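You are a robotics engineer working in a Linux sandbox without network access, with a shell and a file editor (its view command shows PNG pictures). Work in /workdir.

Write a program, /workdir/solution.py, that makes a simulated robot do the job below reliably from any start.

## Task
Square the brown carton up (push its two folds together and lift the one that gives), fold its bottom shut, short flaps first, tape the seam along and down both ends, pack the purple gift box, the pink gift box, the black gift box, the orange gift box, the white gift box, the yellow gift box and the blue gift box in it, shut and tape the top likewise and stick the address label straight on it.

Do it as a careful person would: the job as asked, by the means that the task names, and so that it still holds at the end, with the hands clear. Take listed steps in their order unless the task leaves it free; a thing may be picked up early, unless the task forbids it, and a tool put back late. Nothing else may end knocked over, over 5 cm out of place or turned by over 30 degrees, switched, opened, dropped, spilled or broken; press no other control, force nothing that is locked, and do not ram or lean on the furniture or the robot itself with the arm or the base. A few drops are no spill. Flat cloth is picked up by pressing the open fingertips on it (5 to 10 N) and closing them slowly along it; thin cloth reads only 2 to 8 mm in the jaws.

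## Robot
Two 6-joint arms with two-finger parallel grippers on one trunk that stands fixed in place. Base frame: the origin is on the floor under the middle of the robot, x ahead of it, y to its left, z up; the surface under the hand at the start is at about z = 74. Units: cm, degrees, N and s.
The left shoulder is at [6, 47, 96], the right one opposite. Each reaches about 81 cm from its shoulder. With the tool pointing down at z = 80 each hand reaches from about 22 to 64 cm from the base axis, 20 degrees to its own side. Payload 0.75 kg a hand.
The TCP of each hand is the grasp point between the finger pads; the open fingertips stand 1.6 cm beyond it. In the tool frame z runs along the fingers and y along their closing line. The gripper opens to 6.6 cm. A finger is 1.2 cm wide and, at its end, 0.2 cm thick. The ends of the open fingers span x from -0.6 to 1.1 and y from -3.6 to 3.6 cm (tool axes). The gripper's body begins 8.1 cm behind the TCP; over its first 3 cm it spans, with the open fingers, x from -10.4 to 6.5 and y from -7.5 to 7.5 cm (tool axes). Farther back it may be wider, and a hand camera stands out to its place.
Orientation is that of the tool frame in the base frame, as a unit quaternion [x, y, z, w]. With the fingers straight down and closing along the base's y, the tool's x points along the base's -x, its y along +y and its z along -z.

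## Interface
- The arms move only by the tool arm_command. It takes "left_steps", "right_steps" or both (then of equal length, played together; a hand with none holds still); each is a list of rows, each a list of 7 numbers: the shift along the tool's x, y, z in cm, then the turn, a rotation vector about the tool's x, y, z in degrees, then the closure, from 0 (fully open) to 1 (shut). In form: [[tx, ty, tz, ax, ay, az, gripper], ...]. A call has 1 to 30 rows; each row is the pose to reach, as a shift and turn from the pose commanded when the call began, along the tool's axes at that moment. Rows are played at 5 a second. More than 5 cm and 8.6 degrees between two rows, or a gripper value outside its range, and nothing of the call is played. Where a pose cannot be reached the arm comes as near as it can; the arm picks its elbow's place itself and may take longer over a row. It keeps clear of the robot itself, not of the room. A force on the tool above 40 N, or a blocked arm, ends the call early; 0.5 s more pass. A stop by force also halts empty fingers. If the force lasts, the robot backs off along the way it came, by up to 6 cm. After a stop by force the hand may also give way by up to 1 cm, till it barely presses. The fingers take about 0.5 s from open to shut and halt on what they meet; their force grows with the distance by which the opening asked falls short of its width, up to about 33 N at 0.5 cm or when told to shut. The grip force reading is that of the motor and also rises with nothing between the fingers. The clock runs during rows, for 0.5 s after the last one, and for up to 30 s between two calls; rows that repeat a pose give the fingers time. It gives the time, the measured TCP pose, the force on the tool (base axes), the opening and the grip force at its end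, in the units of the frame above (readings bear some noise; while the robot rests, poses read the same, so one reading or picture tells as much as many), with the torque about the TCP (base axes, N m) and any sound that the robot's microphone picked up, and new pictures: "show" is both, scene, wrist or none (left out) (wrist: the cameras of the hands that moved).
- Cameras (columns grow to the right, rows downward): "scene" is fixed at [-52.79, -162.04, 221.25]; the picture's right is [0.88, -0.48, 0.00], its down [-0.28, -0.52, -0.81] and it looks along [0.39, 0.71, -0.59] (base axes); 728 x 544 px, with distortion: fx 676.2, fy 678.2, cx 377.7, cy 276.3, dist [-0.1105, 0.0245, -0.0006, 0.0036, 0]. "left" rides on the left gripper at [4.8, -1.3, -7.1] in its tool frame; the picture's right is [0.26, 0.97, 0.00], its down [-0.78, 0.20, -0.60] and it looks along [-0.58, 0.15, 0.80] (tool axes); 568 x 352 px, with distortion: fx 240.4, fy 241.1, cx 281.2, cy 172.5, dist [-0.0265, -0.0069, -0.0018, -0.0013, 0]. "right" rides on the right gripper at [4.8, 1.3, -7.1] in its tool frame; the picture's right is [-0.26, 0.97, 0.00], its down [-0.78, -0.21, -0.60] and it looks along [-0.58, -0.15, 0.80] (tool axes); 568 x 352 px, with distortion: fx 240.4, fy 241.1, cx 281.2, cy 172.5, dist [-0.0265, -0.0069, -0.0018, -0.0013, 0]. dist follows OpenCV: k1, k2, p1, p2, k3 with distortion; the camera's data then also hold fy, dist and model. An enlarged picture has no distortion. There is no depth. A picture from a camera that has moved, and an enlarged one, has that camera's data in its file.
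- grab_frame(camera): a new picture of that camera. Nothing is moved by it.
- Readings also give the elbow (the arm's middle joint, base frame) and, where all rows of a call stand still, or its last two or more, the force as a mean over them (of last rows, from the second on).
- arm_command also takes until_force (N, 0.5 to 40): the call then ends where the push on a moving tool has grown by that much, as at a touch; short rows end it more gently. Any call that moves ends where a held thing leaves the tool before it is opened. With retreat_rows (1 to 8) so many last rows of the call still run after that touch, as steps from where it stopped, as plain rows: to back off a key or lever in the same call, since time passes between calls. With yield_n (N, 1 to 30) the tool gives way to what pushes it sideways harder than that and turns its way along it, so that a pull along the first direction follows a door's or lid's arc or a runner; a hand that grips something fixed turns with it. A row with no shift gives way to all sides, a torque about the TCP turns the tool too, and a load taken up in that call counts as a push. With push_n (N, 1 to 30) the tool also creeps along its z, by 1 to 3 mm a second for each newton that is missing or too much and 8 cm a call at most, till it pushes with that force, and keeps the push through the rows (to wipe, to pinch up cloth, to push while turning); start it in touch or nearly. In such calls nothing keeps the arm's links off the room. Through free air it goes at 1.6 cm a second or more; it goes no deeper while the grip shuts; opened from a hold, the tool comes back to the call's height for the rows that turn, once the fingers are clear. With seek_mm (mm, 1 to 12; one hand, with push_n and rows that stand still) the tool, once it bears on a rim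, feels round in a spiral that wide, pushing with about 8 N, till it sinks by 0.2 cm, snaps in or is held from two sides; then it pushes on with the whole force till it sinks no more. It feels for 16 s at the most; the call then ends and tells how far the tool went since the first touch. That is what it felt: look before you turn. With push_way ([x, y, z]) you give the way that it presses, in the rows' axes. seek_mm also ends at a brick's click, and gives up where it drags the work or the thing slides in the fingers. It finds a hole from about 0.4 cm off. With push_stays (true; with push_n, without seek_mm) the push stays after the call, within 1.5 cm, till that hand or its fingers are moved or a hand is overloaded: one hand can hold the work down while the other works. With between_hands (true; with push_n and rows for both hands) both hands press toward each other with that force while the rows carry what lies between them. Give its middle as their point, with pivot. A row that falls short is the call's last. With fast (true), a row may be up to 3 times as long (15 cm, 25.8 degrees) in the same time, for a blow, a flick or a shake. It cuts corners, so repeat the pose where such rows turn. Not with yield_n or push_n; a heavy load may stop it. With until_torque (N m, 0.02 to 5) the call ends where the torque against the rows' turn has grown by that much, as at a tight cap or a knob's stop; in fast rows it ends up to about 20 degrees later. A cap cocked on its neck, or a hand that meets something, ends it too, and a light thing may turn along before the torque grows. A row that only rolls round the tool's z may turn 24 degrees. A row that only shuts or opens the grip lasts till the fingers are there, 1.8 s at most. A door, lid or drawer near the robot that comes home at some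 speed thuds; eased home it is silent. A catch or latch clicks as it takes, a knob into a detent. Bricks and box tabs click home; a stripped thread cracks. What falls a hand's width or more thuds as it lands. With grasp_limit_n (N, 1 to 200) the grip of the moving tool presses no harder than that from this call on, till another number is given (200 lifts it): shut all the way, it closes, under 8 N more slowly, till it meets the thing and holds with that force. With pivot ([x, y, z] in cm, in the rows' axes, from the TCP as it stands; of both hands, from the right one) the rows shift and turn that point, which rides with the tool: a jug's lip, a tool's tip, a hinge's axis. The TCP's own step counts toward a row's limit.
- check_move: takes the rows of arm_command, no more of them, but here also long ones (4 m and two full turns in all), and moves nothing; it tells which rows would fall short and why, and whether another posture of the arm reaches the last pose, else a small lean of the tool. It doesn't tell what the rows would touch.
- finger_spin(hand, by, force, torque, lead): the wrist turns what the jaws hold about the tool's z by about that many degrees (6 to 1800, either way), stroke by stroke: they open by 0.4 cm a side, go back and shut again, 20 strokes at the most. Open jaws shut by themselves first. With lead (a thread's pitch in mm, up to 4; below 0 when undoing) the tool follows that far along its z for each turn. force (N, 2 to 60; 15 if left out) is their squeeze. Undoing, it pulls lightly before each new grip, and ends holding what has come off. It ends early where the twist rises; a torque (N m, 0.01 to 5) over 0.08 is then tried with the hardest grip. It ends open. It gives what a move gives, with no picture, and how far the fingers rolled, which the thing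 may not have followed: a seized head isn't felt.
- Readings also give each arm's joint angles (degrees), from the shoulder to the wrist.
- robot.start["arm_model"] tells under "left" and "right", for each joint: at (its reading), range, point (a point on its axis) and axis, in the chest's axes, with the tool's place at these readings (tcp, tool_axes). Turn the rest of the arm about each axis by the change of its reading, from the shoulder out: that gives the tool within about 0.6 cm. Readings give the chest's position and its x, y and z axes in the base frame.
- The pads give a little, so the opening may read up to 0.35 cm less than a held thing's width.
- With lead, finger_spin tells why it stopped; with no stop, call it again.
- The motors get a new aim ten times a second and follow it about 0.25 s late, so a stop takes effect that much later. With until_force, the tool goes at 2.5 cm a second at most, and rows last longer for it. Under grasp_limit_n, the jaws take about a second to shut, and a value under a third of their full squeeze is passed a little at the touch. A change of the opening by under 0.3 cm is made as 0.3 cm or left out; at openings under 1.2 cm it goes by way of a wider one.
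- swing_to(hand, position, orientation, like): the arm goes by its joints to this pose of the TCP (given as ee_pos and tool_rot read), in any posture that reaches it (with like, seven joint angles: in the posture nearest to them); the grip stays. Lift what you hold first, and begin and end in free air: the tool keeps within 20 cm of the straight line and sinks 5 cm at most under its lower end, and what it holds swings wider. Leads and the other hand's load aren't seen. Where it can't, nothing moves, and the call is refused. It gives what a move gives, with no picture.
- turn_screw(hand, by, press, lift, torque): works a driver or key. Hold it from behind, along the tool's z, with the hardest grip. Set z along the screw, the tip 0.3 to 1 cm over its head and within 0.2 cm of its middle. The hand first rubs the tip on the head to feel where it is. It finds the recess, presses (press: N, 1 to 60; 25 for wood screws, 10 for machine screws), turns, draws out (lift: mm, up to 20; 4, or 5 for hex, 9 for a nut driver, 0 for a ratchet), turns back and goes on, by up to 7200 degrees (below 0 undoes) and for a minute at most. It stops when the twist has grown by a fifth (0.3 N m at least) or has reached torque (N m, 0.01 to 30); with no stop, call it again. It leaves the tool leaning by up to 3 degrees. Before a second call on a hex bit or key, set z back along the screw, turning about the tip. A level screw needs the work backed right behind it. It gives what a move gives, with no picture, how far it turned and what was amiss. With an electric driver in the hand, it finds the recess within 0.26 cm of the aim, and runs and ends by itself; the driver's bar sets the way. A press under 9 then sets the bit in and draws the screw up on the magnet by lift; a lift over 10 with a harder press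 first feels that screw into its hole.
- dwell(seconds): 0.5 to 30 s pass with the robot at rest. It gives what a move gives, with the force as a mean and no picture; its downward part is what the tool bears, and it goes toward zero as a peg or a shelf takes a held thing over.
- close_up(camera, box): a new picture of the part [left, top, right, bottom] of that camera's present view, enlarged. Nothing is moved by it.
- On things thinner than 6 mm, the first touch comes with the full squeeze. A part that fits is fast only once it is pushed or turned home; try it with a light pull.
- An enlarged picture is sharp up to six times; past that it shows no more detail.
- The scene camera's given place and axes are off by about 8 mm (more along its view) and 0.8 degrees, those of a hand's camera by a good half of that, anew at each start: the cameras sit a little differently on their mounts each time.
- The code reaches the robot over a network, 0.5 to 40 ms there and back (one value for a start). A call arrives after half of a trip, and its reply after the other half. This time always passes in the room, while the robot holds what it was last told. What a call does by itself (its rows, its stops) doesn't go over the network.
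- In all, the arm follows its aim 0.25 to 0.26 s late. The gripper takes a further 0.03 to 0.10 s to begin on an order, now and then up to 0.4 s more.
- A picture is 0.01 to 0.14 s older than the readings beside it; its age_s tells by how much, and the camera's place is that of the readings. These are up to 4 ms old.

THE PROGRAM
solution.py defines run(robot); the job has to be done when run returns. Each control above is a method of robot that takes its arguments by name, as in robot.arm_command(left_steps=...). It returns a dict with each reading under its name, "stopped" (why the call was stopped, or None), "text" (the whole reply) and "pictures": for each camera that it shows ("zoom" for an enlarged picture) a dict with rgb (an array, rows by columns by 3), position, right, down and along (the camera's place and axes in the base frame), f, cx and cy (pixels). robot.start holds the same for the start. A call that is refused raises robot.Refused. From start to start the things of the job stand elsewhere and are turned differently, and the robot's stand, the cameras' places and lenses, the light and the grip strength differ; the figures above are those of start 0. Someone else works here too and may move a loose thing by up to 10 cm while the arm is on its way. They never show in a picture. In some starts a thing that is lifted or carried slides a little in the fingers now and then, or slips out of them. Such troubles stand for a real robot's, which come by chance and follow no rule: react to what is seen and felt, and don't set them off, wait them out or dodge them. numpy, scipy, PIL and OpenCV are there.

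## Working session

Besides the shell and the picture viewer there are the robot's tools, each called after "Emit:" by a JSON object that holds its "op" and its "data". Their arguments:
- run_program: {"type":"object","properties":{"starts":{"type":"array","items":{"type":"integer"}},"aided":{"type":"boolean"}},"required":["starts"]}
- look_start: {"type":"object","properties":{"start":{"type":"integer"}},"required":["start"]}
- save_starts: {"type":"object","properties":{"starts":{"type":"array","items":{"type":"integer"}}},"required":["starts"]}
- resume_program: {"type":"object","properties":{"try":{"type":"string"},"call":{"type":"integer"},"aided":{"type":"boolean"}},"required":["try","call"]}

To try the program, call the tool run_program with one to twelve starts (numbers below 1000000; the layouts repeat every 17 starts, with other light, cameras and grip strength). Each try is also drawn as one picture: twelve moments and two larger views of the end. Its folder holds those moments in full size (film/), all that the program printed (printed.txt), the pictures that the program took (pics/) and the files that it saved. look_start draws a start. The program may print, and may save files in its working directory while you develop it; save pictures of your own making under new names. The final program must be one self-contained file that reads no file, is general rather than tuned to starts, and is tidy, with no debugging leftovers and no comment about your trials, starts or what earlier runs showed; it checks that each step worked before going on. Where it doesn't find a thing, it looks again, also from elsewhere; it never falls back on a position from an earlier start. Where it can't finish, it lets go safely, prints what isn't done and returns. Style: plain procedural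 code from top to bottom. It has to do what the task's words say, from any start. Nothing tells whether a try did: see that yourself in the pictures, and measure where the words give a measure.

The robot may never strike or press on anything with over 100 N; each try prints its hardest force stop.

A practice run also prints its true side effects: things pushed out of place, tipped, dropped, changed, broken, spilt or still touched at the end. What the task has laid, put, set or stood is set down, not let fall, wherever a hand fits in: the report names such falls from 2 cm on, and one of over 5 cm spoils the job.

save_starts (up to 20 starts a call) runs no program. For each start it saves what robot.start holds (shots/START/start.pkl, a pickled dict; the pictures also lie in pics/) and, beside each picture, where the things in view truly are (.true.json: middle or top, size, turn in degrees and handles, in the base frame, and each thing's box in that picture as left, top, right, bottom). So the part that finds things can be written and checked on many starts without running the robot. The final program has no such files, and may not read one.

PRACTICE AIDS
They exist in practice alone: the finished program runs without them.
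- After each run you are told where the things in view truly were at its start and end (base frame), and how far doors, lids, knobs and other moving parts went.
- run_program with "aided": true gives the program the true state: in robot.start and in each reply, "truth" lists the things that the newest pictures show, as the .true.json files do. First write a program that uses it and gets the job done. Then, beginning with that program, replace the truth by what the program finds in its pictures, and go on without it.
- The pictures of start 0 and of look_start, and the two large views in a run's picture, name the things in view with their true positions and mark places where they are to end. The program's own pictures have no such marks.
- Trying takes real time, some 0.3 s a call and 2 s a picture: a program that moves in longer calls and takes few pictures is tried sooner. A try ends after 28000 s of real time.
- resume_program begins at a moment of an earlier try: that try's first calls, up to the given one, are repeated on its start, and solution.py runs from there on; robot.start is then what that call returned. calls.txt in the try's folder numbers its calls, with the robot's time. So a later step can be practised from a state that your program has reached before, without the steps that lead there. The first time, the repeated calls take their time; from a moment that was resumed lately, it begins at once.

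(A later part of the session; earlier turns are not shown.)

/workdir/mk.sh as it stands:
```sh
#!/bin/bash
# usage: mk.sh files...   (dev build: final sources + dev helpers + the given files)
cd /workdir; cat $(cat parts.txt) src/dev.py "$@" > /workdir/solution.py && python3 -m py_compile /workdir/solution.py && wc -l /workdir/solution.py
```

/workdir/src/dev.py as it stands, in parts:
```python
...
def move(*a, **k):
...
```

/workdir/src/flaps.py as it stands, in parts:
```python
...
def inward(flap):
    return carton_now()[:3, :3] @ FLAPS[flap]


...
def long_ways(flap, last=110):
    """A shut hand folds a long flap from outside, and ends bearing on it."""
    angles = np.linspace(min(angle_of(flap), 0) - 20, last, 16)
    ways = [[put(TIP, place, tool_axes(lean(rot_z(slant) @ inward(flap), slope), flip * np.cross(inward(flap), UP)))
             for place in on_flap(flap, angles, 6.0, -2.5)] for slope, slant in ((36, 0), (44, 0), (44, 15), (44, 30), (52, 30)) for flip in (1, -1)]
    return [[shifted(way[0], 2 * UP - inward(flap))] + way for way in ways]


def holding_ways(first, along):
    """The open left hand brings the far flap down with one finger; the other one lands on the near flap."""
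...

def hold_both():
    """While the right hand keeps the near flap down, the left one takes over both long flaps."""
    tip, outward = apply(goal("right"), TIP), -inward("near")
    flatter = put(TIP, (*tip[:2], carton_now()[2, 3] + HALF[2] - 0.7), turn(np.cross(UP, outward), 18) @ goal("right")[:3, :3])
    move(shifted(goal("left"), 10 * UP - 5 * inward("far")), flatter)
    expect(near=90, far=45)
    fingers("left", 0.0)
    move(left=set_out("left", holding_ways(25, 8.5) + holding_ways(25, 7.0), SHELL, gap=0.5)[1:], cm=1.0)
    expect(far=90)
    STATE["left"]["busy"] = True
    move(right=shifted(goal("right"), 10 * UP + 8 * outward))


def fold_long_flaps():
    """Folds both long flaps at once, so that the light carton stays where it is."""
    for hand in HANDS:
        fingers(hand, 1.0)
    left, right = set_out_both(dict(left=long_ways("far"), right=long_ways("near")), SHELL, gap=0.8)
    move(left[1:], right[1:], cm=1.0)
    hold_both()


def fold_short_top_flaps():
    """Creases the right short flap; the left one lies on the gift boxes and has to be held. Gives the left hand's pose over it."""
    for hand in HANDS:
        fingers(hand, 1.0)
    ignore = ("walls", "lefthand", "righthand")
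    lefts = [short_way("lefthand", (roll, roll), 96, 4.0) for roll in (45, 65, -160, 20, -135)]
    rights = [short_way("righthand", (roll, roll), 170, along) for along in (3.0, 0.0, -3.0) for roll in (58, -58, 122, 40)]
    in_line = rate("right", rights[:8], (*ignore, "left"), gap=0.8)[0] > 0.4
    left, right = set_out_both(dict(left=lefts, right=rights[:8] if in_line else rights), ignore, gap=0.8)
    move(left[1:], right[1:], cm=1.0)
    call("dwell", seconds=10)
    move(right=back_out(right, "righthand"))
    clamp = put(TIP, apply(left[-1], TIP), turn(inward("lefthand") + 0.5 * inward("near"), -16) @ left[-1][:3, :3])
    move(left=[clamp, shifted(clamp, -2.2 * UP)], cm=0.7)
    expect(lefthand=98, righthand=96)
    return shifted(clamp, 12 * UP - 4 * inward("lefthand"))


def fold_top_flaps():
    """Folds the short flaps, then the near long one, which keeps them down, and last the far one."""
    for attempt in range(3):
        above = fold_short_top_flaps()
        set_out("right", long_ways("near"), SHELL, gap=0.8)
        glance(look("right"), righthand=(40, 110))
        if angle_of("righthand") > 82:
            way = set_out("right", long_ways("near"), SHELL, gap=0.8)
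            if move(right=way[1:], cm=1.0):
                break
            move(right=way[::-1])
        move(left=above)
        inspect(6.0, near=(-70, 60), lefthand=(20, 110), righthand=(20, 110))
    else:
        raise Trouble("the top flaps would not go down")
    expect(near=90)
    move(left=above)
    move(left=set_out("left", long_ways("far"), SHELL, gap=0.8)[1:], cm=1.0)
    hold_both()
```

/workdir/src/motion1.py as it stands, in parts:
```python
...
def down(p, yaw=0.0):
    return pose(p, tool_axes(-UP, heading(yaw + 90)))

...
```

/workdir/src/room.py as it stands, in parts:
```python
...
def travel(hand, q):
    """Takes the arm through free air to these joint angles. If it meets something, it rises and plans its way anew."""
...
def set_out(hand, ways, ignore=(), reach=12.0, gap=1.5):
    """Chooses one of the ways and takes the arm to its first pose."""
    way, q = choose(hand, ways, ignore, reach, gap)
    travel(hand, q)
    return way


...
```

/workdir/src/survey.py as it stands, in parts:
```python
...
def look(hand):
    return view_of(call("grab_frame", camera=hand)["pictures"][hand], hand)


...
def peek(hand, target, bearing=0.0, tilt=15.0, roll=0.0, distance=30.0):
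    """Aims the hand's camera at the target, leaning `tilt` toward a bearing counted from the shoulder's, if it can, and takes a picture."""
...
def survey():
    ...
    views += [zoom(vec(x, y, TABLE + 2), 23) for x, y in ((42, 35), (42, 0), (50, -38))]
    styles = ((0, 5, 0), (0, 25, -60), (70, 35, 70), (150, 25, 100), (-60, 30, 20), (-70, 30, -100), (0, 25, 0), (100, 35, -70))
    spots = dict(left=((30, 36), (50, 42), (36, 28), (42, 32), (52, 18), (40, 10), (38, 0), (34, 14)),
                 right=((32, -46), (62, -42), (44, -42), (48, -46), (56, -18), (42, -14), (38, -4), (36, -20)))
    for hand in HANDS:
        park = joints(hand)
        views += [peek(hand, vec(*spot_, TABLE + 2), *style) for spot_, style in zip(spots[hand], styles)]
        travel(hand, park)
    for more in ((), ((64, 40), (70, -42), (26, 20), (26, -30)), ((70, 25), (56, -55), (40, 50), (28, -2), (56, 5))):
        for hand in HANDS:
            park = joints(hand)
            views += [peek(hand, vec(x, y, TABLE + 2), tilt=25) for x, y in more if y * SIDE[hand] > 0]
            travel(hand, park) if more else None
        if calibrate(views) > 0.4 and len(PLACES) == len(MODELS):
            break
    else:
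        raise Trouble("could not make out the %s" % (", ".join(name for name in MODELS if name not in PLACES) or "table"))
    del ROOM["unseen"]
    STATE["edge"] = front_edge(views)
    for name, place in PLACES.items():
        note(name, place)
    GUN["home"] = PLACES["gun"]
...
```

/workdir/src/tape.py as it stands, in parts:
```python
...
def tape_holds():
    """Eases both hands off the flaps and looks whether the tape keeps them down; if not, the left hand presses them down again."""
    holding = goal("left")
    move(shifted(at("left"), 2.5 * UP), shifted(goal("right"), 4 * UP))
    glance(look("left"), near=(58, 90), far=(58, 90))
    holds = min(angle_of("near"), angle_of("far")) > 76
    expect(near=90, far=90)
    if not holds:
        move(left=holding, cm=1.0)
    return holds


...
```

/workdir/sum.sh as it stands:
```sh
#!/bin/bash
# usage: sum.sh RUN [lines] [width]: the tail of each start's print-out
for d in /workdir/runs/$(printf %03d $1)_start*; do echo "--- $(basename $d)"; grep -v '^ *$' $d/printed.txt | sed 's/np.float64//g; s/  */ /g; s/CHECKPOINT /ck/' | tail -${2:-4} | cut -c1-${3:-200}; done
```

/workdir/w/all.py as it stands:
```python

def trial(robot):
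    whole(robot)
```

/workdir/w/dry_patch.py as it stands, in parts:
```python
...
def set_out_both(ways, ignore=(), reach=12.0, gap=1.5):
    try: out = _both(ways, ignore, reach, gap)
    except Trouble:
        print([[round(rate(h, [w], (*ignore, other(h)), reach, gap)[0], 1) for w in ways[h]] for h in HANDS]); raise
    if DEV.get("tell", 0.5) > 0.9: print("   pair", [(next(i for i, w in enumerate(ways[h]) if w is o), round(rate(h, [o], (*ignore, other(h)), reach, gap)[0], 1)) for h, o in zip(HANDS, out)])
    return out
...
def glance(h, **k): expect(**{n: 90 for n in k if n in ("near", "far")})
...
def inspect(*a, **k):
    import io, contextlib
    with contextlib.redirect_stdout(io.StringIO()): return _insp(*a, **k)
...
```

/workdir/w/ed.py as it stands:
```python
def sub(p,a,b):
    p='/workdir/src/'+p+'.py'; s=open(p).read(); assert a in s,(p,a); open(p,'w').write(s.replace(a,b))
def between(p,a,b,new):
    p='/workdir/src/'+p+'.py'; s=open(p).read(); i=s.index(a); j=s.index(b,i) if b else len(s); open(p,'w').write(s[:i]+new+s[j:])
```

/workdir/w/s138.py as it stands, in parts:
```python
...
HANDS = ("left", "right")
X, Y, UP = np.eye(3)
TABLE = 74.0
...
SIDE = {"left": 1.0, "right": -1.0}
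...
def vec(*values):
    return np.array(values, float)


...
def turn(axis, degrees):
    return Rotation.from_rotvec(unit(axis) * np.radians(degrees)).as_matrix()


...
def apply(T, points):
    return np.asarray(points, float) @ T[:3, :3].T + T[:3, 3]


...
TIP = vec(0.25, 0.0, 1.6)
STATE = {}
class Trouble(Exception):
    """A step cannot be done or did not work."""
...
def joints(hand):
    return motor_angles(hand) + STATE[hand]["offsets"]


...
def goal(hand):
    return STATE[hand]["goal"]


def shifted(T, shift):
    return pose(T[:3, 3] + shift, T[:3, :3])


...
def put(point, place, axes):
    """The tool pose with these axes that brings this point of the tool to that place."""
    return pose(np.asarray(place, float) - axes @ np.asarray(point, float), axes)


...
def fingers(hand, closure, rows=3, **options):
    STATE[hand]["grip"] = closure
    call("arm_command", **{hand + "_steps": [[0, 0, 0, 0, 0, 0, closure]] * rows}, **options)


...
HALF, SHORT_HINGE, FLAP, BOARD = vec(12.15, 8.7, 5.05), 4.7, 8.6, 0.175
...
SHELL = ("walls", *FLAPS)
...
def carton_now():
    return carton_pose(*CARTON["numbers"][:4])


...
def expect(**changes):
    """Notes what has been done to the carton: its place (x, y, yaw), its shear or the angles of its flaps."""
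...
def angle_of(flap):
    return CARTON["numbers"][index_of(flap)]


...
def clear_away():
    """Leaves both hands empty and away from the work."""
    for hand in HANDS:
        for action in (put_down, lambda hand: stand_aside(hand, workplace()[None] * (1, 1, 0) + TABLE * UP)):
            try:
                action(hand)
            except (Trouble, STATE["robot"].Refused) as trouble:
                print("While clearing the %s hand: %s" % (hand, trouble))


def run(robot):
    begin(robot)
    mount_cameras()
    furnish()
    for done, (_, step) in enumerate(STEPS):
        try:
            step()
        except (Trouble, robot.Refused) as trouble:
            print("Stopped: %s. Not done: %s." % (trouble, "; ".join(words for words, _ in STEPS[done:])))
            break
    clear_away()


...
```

```bash
cd /workdir; cat w/ov.py; ls runs | tail -15; grep -n "glance\|==" runs/140_start319/printed.txt | cut -c1-140 | head -60
```

```text
"""ov.py RUNDIR 'model code' names... : overlay of solids on saved views -> w/m.png"""
import sys,pickle,numpy as np,cv2
sys.path.insert(0,'/workdir'); import solution as S
def load(d,name):
    p=pickle.load(open('/workdir/runs/%s/%s.pkl'%(d,name),'rb')); c=p['cal']
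    S.STATE['reply']={}
    for h in S.HANDS:
        S.STATE[h]=dict(offsets=c['offsets'][h],held=c['held'][h],busy=False,load=None)
        S.STATE['reply'][h+'_joint angles']=np.insert(p['q'][h],2,0); S.STATE['reply'][h+'_grip_width']=p['w'][h]
    for dd,k in ((S.MOUNT,'mount'),(S.SHOULDER,'shoulder'),(S.PLACES,'places'),(S.ROOM,'room'),(S.CARTON,'carton'),(S.GUN,'gun')): dd.clear(); dd.update(c[k])
    v=S._view_of(p,dict(l='left',r='right').get(name[0])); v['file']=name; v['truth']=p.get('truth'); return v
def draw(v,solids,others=()):
    im=v['rgb'].copy(); c=S.corners_of(solids); m=S.edge_marks(solids,v,5,others); pts=S.marked(c,m); px,seen=S.sight(v,pts)
    for p in px[seen]: cv2.circle(im,(int(round(p[0])),int(round(p[1]))),1,(0,255,0),-1)
    cv2.putText(im,v['file'],(4,16),0,0.6,(255,255,0),2); return im
def sheet(ims,cols,h=300):
    ims=[cv2.resize(i,(int(i.shape[1]*h/i.shape[0]),h),interpolation=cv2.INTER_AREA) for i in ims]; w=max(i.shape[1] for i in ims)
    ims=[np.pad(i,((0,0),(0,w-i.shape[1]),(0,0))) for i in ims]; ims+=[ims[0]*0]*(-len(ims)%cols)
    cv2.imwrite('/workdir/w/m.png',np.vstack([np.hstack(ims[k:k+cols]) for k in range(0,len(ims),cols)])[...,::-1])
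138_start316
138_start317
138_start318
138_start319
139_start319
140_start312
140_start319
140_start320
140_start321
140_start322
140_start323
140_start324
140_start325
140_start326
140_start327
2:== 0 lay_ready t=125 CHECKPOINT 81
6:== 1 square t=181 CHECKPOINT 112
8:== 2 stand_up t=211 CHECKPOINT 128
10:== 3 crease_short_flaps t=243 CHECKPOINT 141
11:== 4 fold_long_flaps t=268 CHECKPOINT 152
24:glance [ 36.7  -2.1 -51.5   3.6  91.1  87.4 108.9 109.6] 0.62
25:glance [ 36.7  -2.3 -51.6   2.3  94.5  64.  108.9 110.4] 0.64
38:glance [ 36.7  -2.1 -51.4   1.1  89.1  87.2 108.9 110.2] 0.69
39:glance [ 36.7  -2.3 -51.5   4.3  90.2  89.3 108.8 111.1] 0.61
40:glance [ 36.8  -2.3 -51.8   1.   89.9  89.8 108.8 109.6] 0.68
52:== 5 tape_shut t=455 CHECKPOINT 299
54:== 6 tip_over t=478 CHECKPOINT 313
56:== 7 stand_up t=504 CHECKPOINT 328
58:glance [ 37.7  -2.8 -50.1  -2.6 -45.9 -43.6  -1.2   1.3] 0.7
60:glance [ 37.6  -2.8 -50.   -1.9 -41.9 -43.7  -0.4   0.9] 0.66
62:glance [ 37.7  -2.9 -50.   -2.3 -45.6 -43.8  -0.4   2.8] 0.73
64:glance [ 37.6  -2.8 -49.8  -2.4 -44.9 -43.9   0.5   0.6] 0.77
66:glance [ 37.6  -2.9 -50.   -2.3 -45.4 -44.   -0.2  -0.3] 0.7
68:glance [ 37.2  -3.  -49.7  -3.2 -44.8 -44.2  -0.1  -0.1] 0.74
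70:glance [ 37.3  -3.1 -49.7  -2.3 -45.2 -43.8  -1.5   1. ] 0.75
73:== 8 pack_all t=770 CHECKPOINT 515
74:glance [ 37.2  -3.  -50.4  -2.9 -44.8 -43.8 101.1 106.3] 0.87
75:== 9 fold_top_flaps t=844 CHECKPOINT 543
86:glance [ 37.1  -2.6 -49.7  -4.   91.8  88.5  98.  106.2] 0.74
87:glance [ 37.2  -2.7 -49.9  -1.4  89.8  65.5  97.8 106.4] 0.69
99:glance [ 37.2  -2.6 -49.7  -3.7  90.3  89.3  98.  106. ] 0.68
100:glance [ 37.3  -2.6 -49.9  -1.5  89.8  65.2  97.8 107.1] 0.68
112:glance [ 37.2  -2.6 -49.7  -3.6  90.5  89.5  97.9 106.2] 0.7
113:glance [ 37.2  -2.6 -49.9  -1.8  90.4  63.9  97.8 106.3] 0.71
126:glance [ 37.2  -2.6 -49.7  -3.8  90.4  89.4  98.  105.7] 0.72
127:glance [ 37.3  -2.7 -49.7  -2.8  88.9  86.5  98.  106.3] 0.64
141:== 10 tape_shut t=1156 CHECKPOINT 787
146:== 11 stick_label t=1247 CHECKPOINT 861
```

```bash
cd /workdir; for f in runs/1[23]*/printed.txt runs/140*/printed.txt; do grep -H "^glance" $f | awk -v f=$f '{gsub(/[\[\]]/," "); n=NF; near=$(n-4); far=$(n-3); if (near>50 && near<80 || far>50 && far<80) print f, $0}' ; done | cut -c1-200 | head -40; df -h /workdir | tail -1
```

```text
runs/123_start206/printed.txt runs/123_start206/printed.txt:glance   36.4  -2.3 -51.    2.3  69.5  74.5  97.5  98.7  0.71
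runs/123_start209/printed.txt runs/123_start209/printed.txt:glance   36.6  -2.1 -50.4   2.3  79.   78.9 106.6 106.6  0.7
runs/126_start209/printed.txt runs/126_start209/printed.txt:glance   36.6  -2.1 -50.3   2.3  79.1  79.  106.6 105.9  0.67
runs/130_start209/printed.txt runs/130_start209/printed.txt:glance   35.    0.6 -51.9   1.   68.8  71.2 107.2 107.4  0.63
runs/130_start209/printed.txt runs/130_start209/printed.txt:glance   34.7   0.7 -51.4   0.7  71.3  75.  106.6 106.8  0.71
runs/131_start209/printed.txt runs/131_start209/printed.txt:glance   36.6  -2.1 -50.3   2.4  79.1  78.9 105.6 106.1  0.71
runs/133_start209/printed.txt runs/133_start209/printed.txt:glance   36.6  -2.1 -50.4   2.2  79.1  79.  106.6 105.7  0.69
runs/135_start307/printed.txt runs/135_start307/printed.txt:glance   36.6  -2.8 -48.3  -2.4  68.8  77.2  98.1 106.2  0.63
runs/140_start319/printed.txt runs/140_start319/printed.txt:glance   36.7  -2.3 -51.6   2.3  94.5  64.  108.9 110.4  0.64
runs/140_start319/printed.txt runs/140_start319/printed.txt:glance   37.2  -2.7 -49.9  -1.4  89.8  65.5  97.8 106.4  0.69
runs/140_start319/printed.txt runs/140_start319/printed.txt:glance   37.3  -2.6 -49.9  -1.5  89.8  65.2  97.8 107.1  0.68
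runs/140_start319/printed.txt runs/140_start319/printed.txt:glance   37.2  -2.6 -49.9  -1.8  90.4  63.9  97.8 106.3  0.71
/dev/vda        252G   28G   54G  35% /
```

```bash
cd /workdir; cp -r src src_v140; cat > w/e141.py <<'EOF'
import sys; sys.path.insert(0,'/workdir/w'); from ed import *
sub('tape','''    """Eases both hands off the flaps and looks whether the tape keeps them down; if not, the left hand presses them down again."""''',
'''    """Eases both hands off the flaps and looks whether the tape keeps them down; if not, they rise together,
    and the left hand presses them down again."""''')
sub('tape','''    holds = min(angle_of("near"), angle_of("far")) > 76
''','''    angles = angle_of("near"), angle_of("far")
    holds = min(angles) > 76 or max(angles) > 85
''')
between('flaps','def hold_both():','def fold_short_top_flaps','''def hold_both():
    """While the right hand keeps the near flap down, the left one takes over both long flaps. Tells if they stay down."""
    tip, outward = apply(goal("right"), TIP), -inward("near")
    flatter = put(TIP, (*tip[:2], carton_now()[2, 3] + HALF[2] - 0.7), turn(np.cross(UP, outward), 18) @ goal("right")[:3, :3])
    move(shifted(goal("left"), 10 * UP - 5 * inward("far")), flatter)
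    expect(near=90, far=45)
    fingers("left", 0.0)
    move(left=set_out("left", holding_ways(25, 8.5) + holding_ways(25, 7.0), SHELL, gap=0.5)[1:], cm=1.0)
    expect(far=90)
    move(right=shifted(goal("right"), 10 * UP + 8 * outward))
    glance(look("right"), near=(34, 94))
    STATE["left"]["busy"] = angle_of("near") > 70
    if STATE["left"]["busy"]:
        expect(near=90)
    else:
        move(left=shifted(goal("left"), 10 * UP - 5 * inward("far")))
        inspect(6.0, near=(0, 90), far=(0, 90))
    return STATE["left"]["busy"]


def fold_long_flaps():
    """Folds both long flaps at once, so that the light carton stays where it is."""
    for attempt in range(3):
        for hand in HANDS:
            fingers(hand, 1.0)
        left, right = set_out_both(dict(left=long_ways("far"), right=long_ways("near")), SHELL, gap=0.8)
        move(left[1:], right[1:], cm=1.0)
        if hold_both():
            return
    raise Trouble("the long flaps would not stay down")


''')
sub('flaps','''    move(left=set_out("left", long_ways("far"), SHELL, gap=0.8)[1:], cm=1.0)
    hold_both()''','''    move(left=set_out("left", long_ways("far"), SHELL, gap=0.8)[1:], cm=1.0)
    if not hold_both():
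        fold_long_flaps()''')
sub('survey','''    for more in ((), ((64, 40), (70, -42), (26, 20), (26, -30)), ((70, 25), (56, -55), (40, 50), (28, -2), (56, 5))):
        for hand in HANDS:
            park = joints(hand)
            views += [peek(hand, vec(x, y, TABLE + 2), tilt=25) for x, y in more if y * SIDE[hand] > 0]
            travel(hand, park) if more else None
''','''    for more in ((), ((64, 40), (70, -42), (26, 20), (26, -30)), ((70, 25), (56, -55), (40, 50), (28, -2), (56, 5))):
        for hand in HANDS if more else ():
            park = joints(hand)
            views += [peek(hand, vec(x, y, TABLE + 2), tilt=25) for x, y in more if y * SIDE[hand] > 0]
            travel(hand, park)
''')
sub('main','''            except (Trouble, STATE["robot"].Refused) as trouble:''','''            except Exception as trouble:''')
sub('main','''        except (Trouble, robot.Refused) as trouble:''','''        except Exception as trouble:''')
EOF
python3 w/e141.py; cat w/ed.py; grep -n "print(" src/{base,motion,room,vision,shapes,survey,gifts,carton,setup,flaps,tape,pack,label,main}.py | cut -c1-150; python3 -m pyflakes --version; cat odd.sh sum.sh
```

```text
def sub(p,a,b):
    p='/workdir/src/'+p+'.py'; s=open(p).read(); assert a in s,(p,a); open(p,'w').write(s.replace(a,b))
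def between(p,a,b,new):
    p='/workdir/src/'+p+'.py'; s=open(p).read(); i=s.index(a); j=s.index(b,i) if b else len(s); open(p,'w').write(s[:i]+new+s[j:])
src/motion.py:124:    print("stopped:", STATE["stop"])
src/survey.py:273:    print("fallen", place.round(1), " ".join("%.2f/%.2f" % fit[:2] for fit in sorted(fits, key=lambda fit: -fit[0] - 3 * fit[1])[:4]
src/gifts.py:176:        print("LOST", name)
src/carton.py:95:        print("inspect", numbers.round(1), [round(fit[1], 2) for fit in fits])
src/carton.py:110:        print("glance", numbers.round(1), round(share, 2))
src/tape.py:41:        print("gun", numbers.round(1), round(errors[0], 1), round(share, 2)) if change == 0 or (errors[0] < 1.0 and share - abs(change)
src/tape.py:204:        print("   press", round(x, 1), round(z, 1), roller_lag().round(1), opening("right"))
src/tape.py:274:    print("   slope", slopes[number], merit)
src/tape.py:330:    print("tape", {part: check() for part, check in checks.items()})
src/pack.py:64:        print("packed", name, numbers.round(1), round(share, 2))
src/label.py:46:        print("offered", numbers.round(1), round(share, 2))
src/label.py:84:            print("label", numbers.round(1), round(share, 2))
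src/label.py:105:        print("style", styles[number], round(merit, 2))
src/label.py:145:    print("lies", numbers.round(1), round(share, 2))
src/main.py:31:                print("While clearing the %s hand: %s" % (hand, trouble))
src/main.py:42:            print("Stopped: %s. Not done: %s." % (trouble, "; ".join(words for words, _ in STEPS[done:])))
#!/bin/bash
# usage: odd.sh RUN : one line a start, with whatever was out of the ordinary
for d in /workdir/runs/$(printf %03d $1)_start*; do f=$d/printed.txt
echo "$(basename $d): $(grep -c 'ALL DONE' $f) done; t=$(grep '^==' $f | tail -1 | sed 's/.*t=//; s/ .*//'); gun $(grep -c '^gun' $f) tape $(grep -c '^tape' $f) insp $(grep -c '^inspect' $f) gl $(grep -c '^glance' $f) pk $(grep -c '^packed' $f) | $(grep '^lies' $f | sed 's/  */ /g' | tr '\n' ' ') $(grep -E '^(stopped|LOST|While|TROUBLE|Traceback)' $f | grep -v 'changed by as much' | sed 's/stopped: stopped//; s/(the readings.*//; s/; the commanded.*//' | cut -c1-170 | tr '\n' ';')"
done
#!/bin/bash
# usage: sum.sh RUN [lines] [width]: the tail of each start's print-out
for d in /workdir/runs/$(printf %03d $1)_start*; do echo "--- $(basename $d)"; grep -v '^ *$' $d/printed.txt | sed 's/np.float64//g; s/  */ /g; s/CHECKPOINT /ck/' | tail -${2:-4} | cut -c1-${3:-200}; done
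python3.13: No module named pyflakes
```

```bash
cd /workdir; ./mk.sh w/all.py
```

```text
2764 /workdir/solution.py
```

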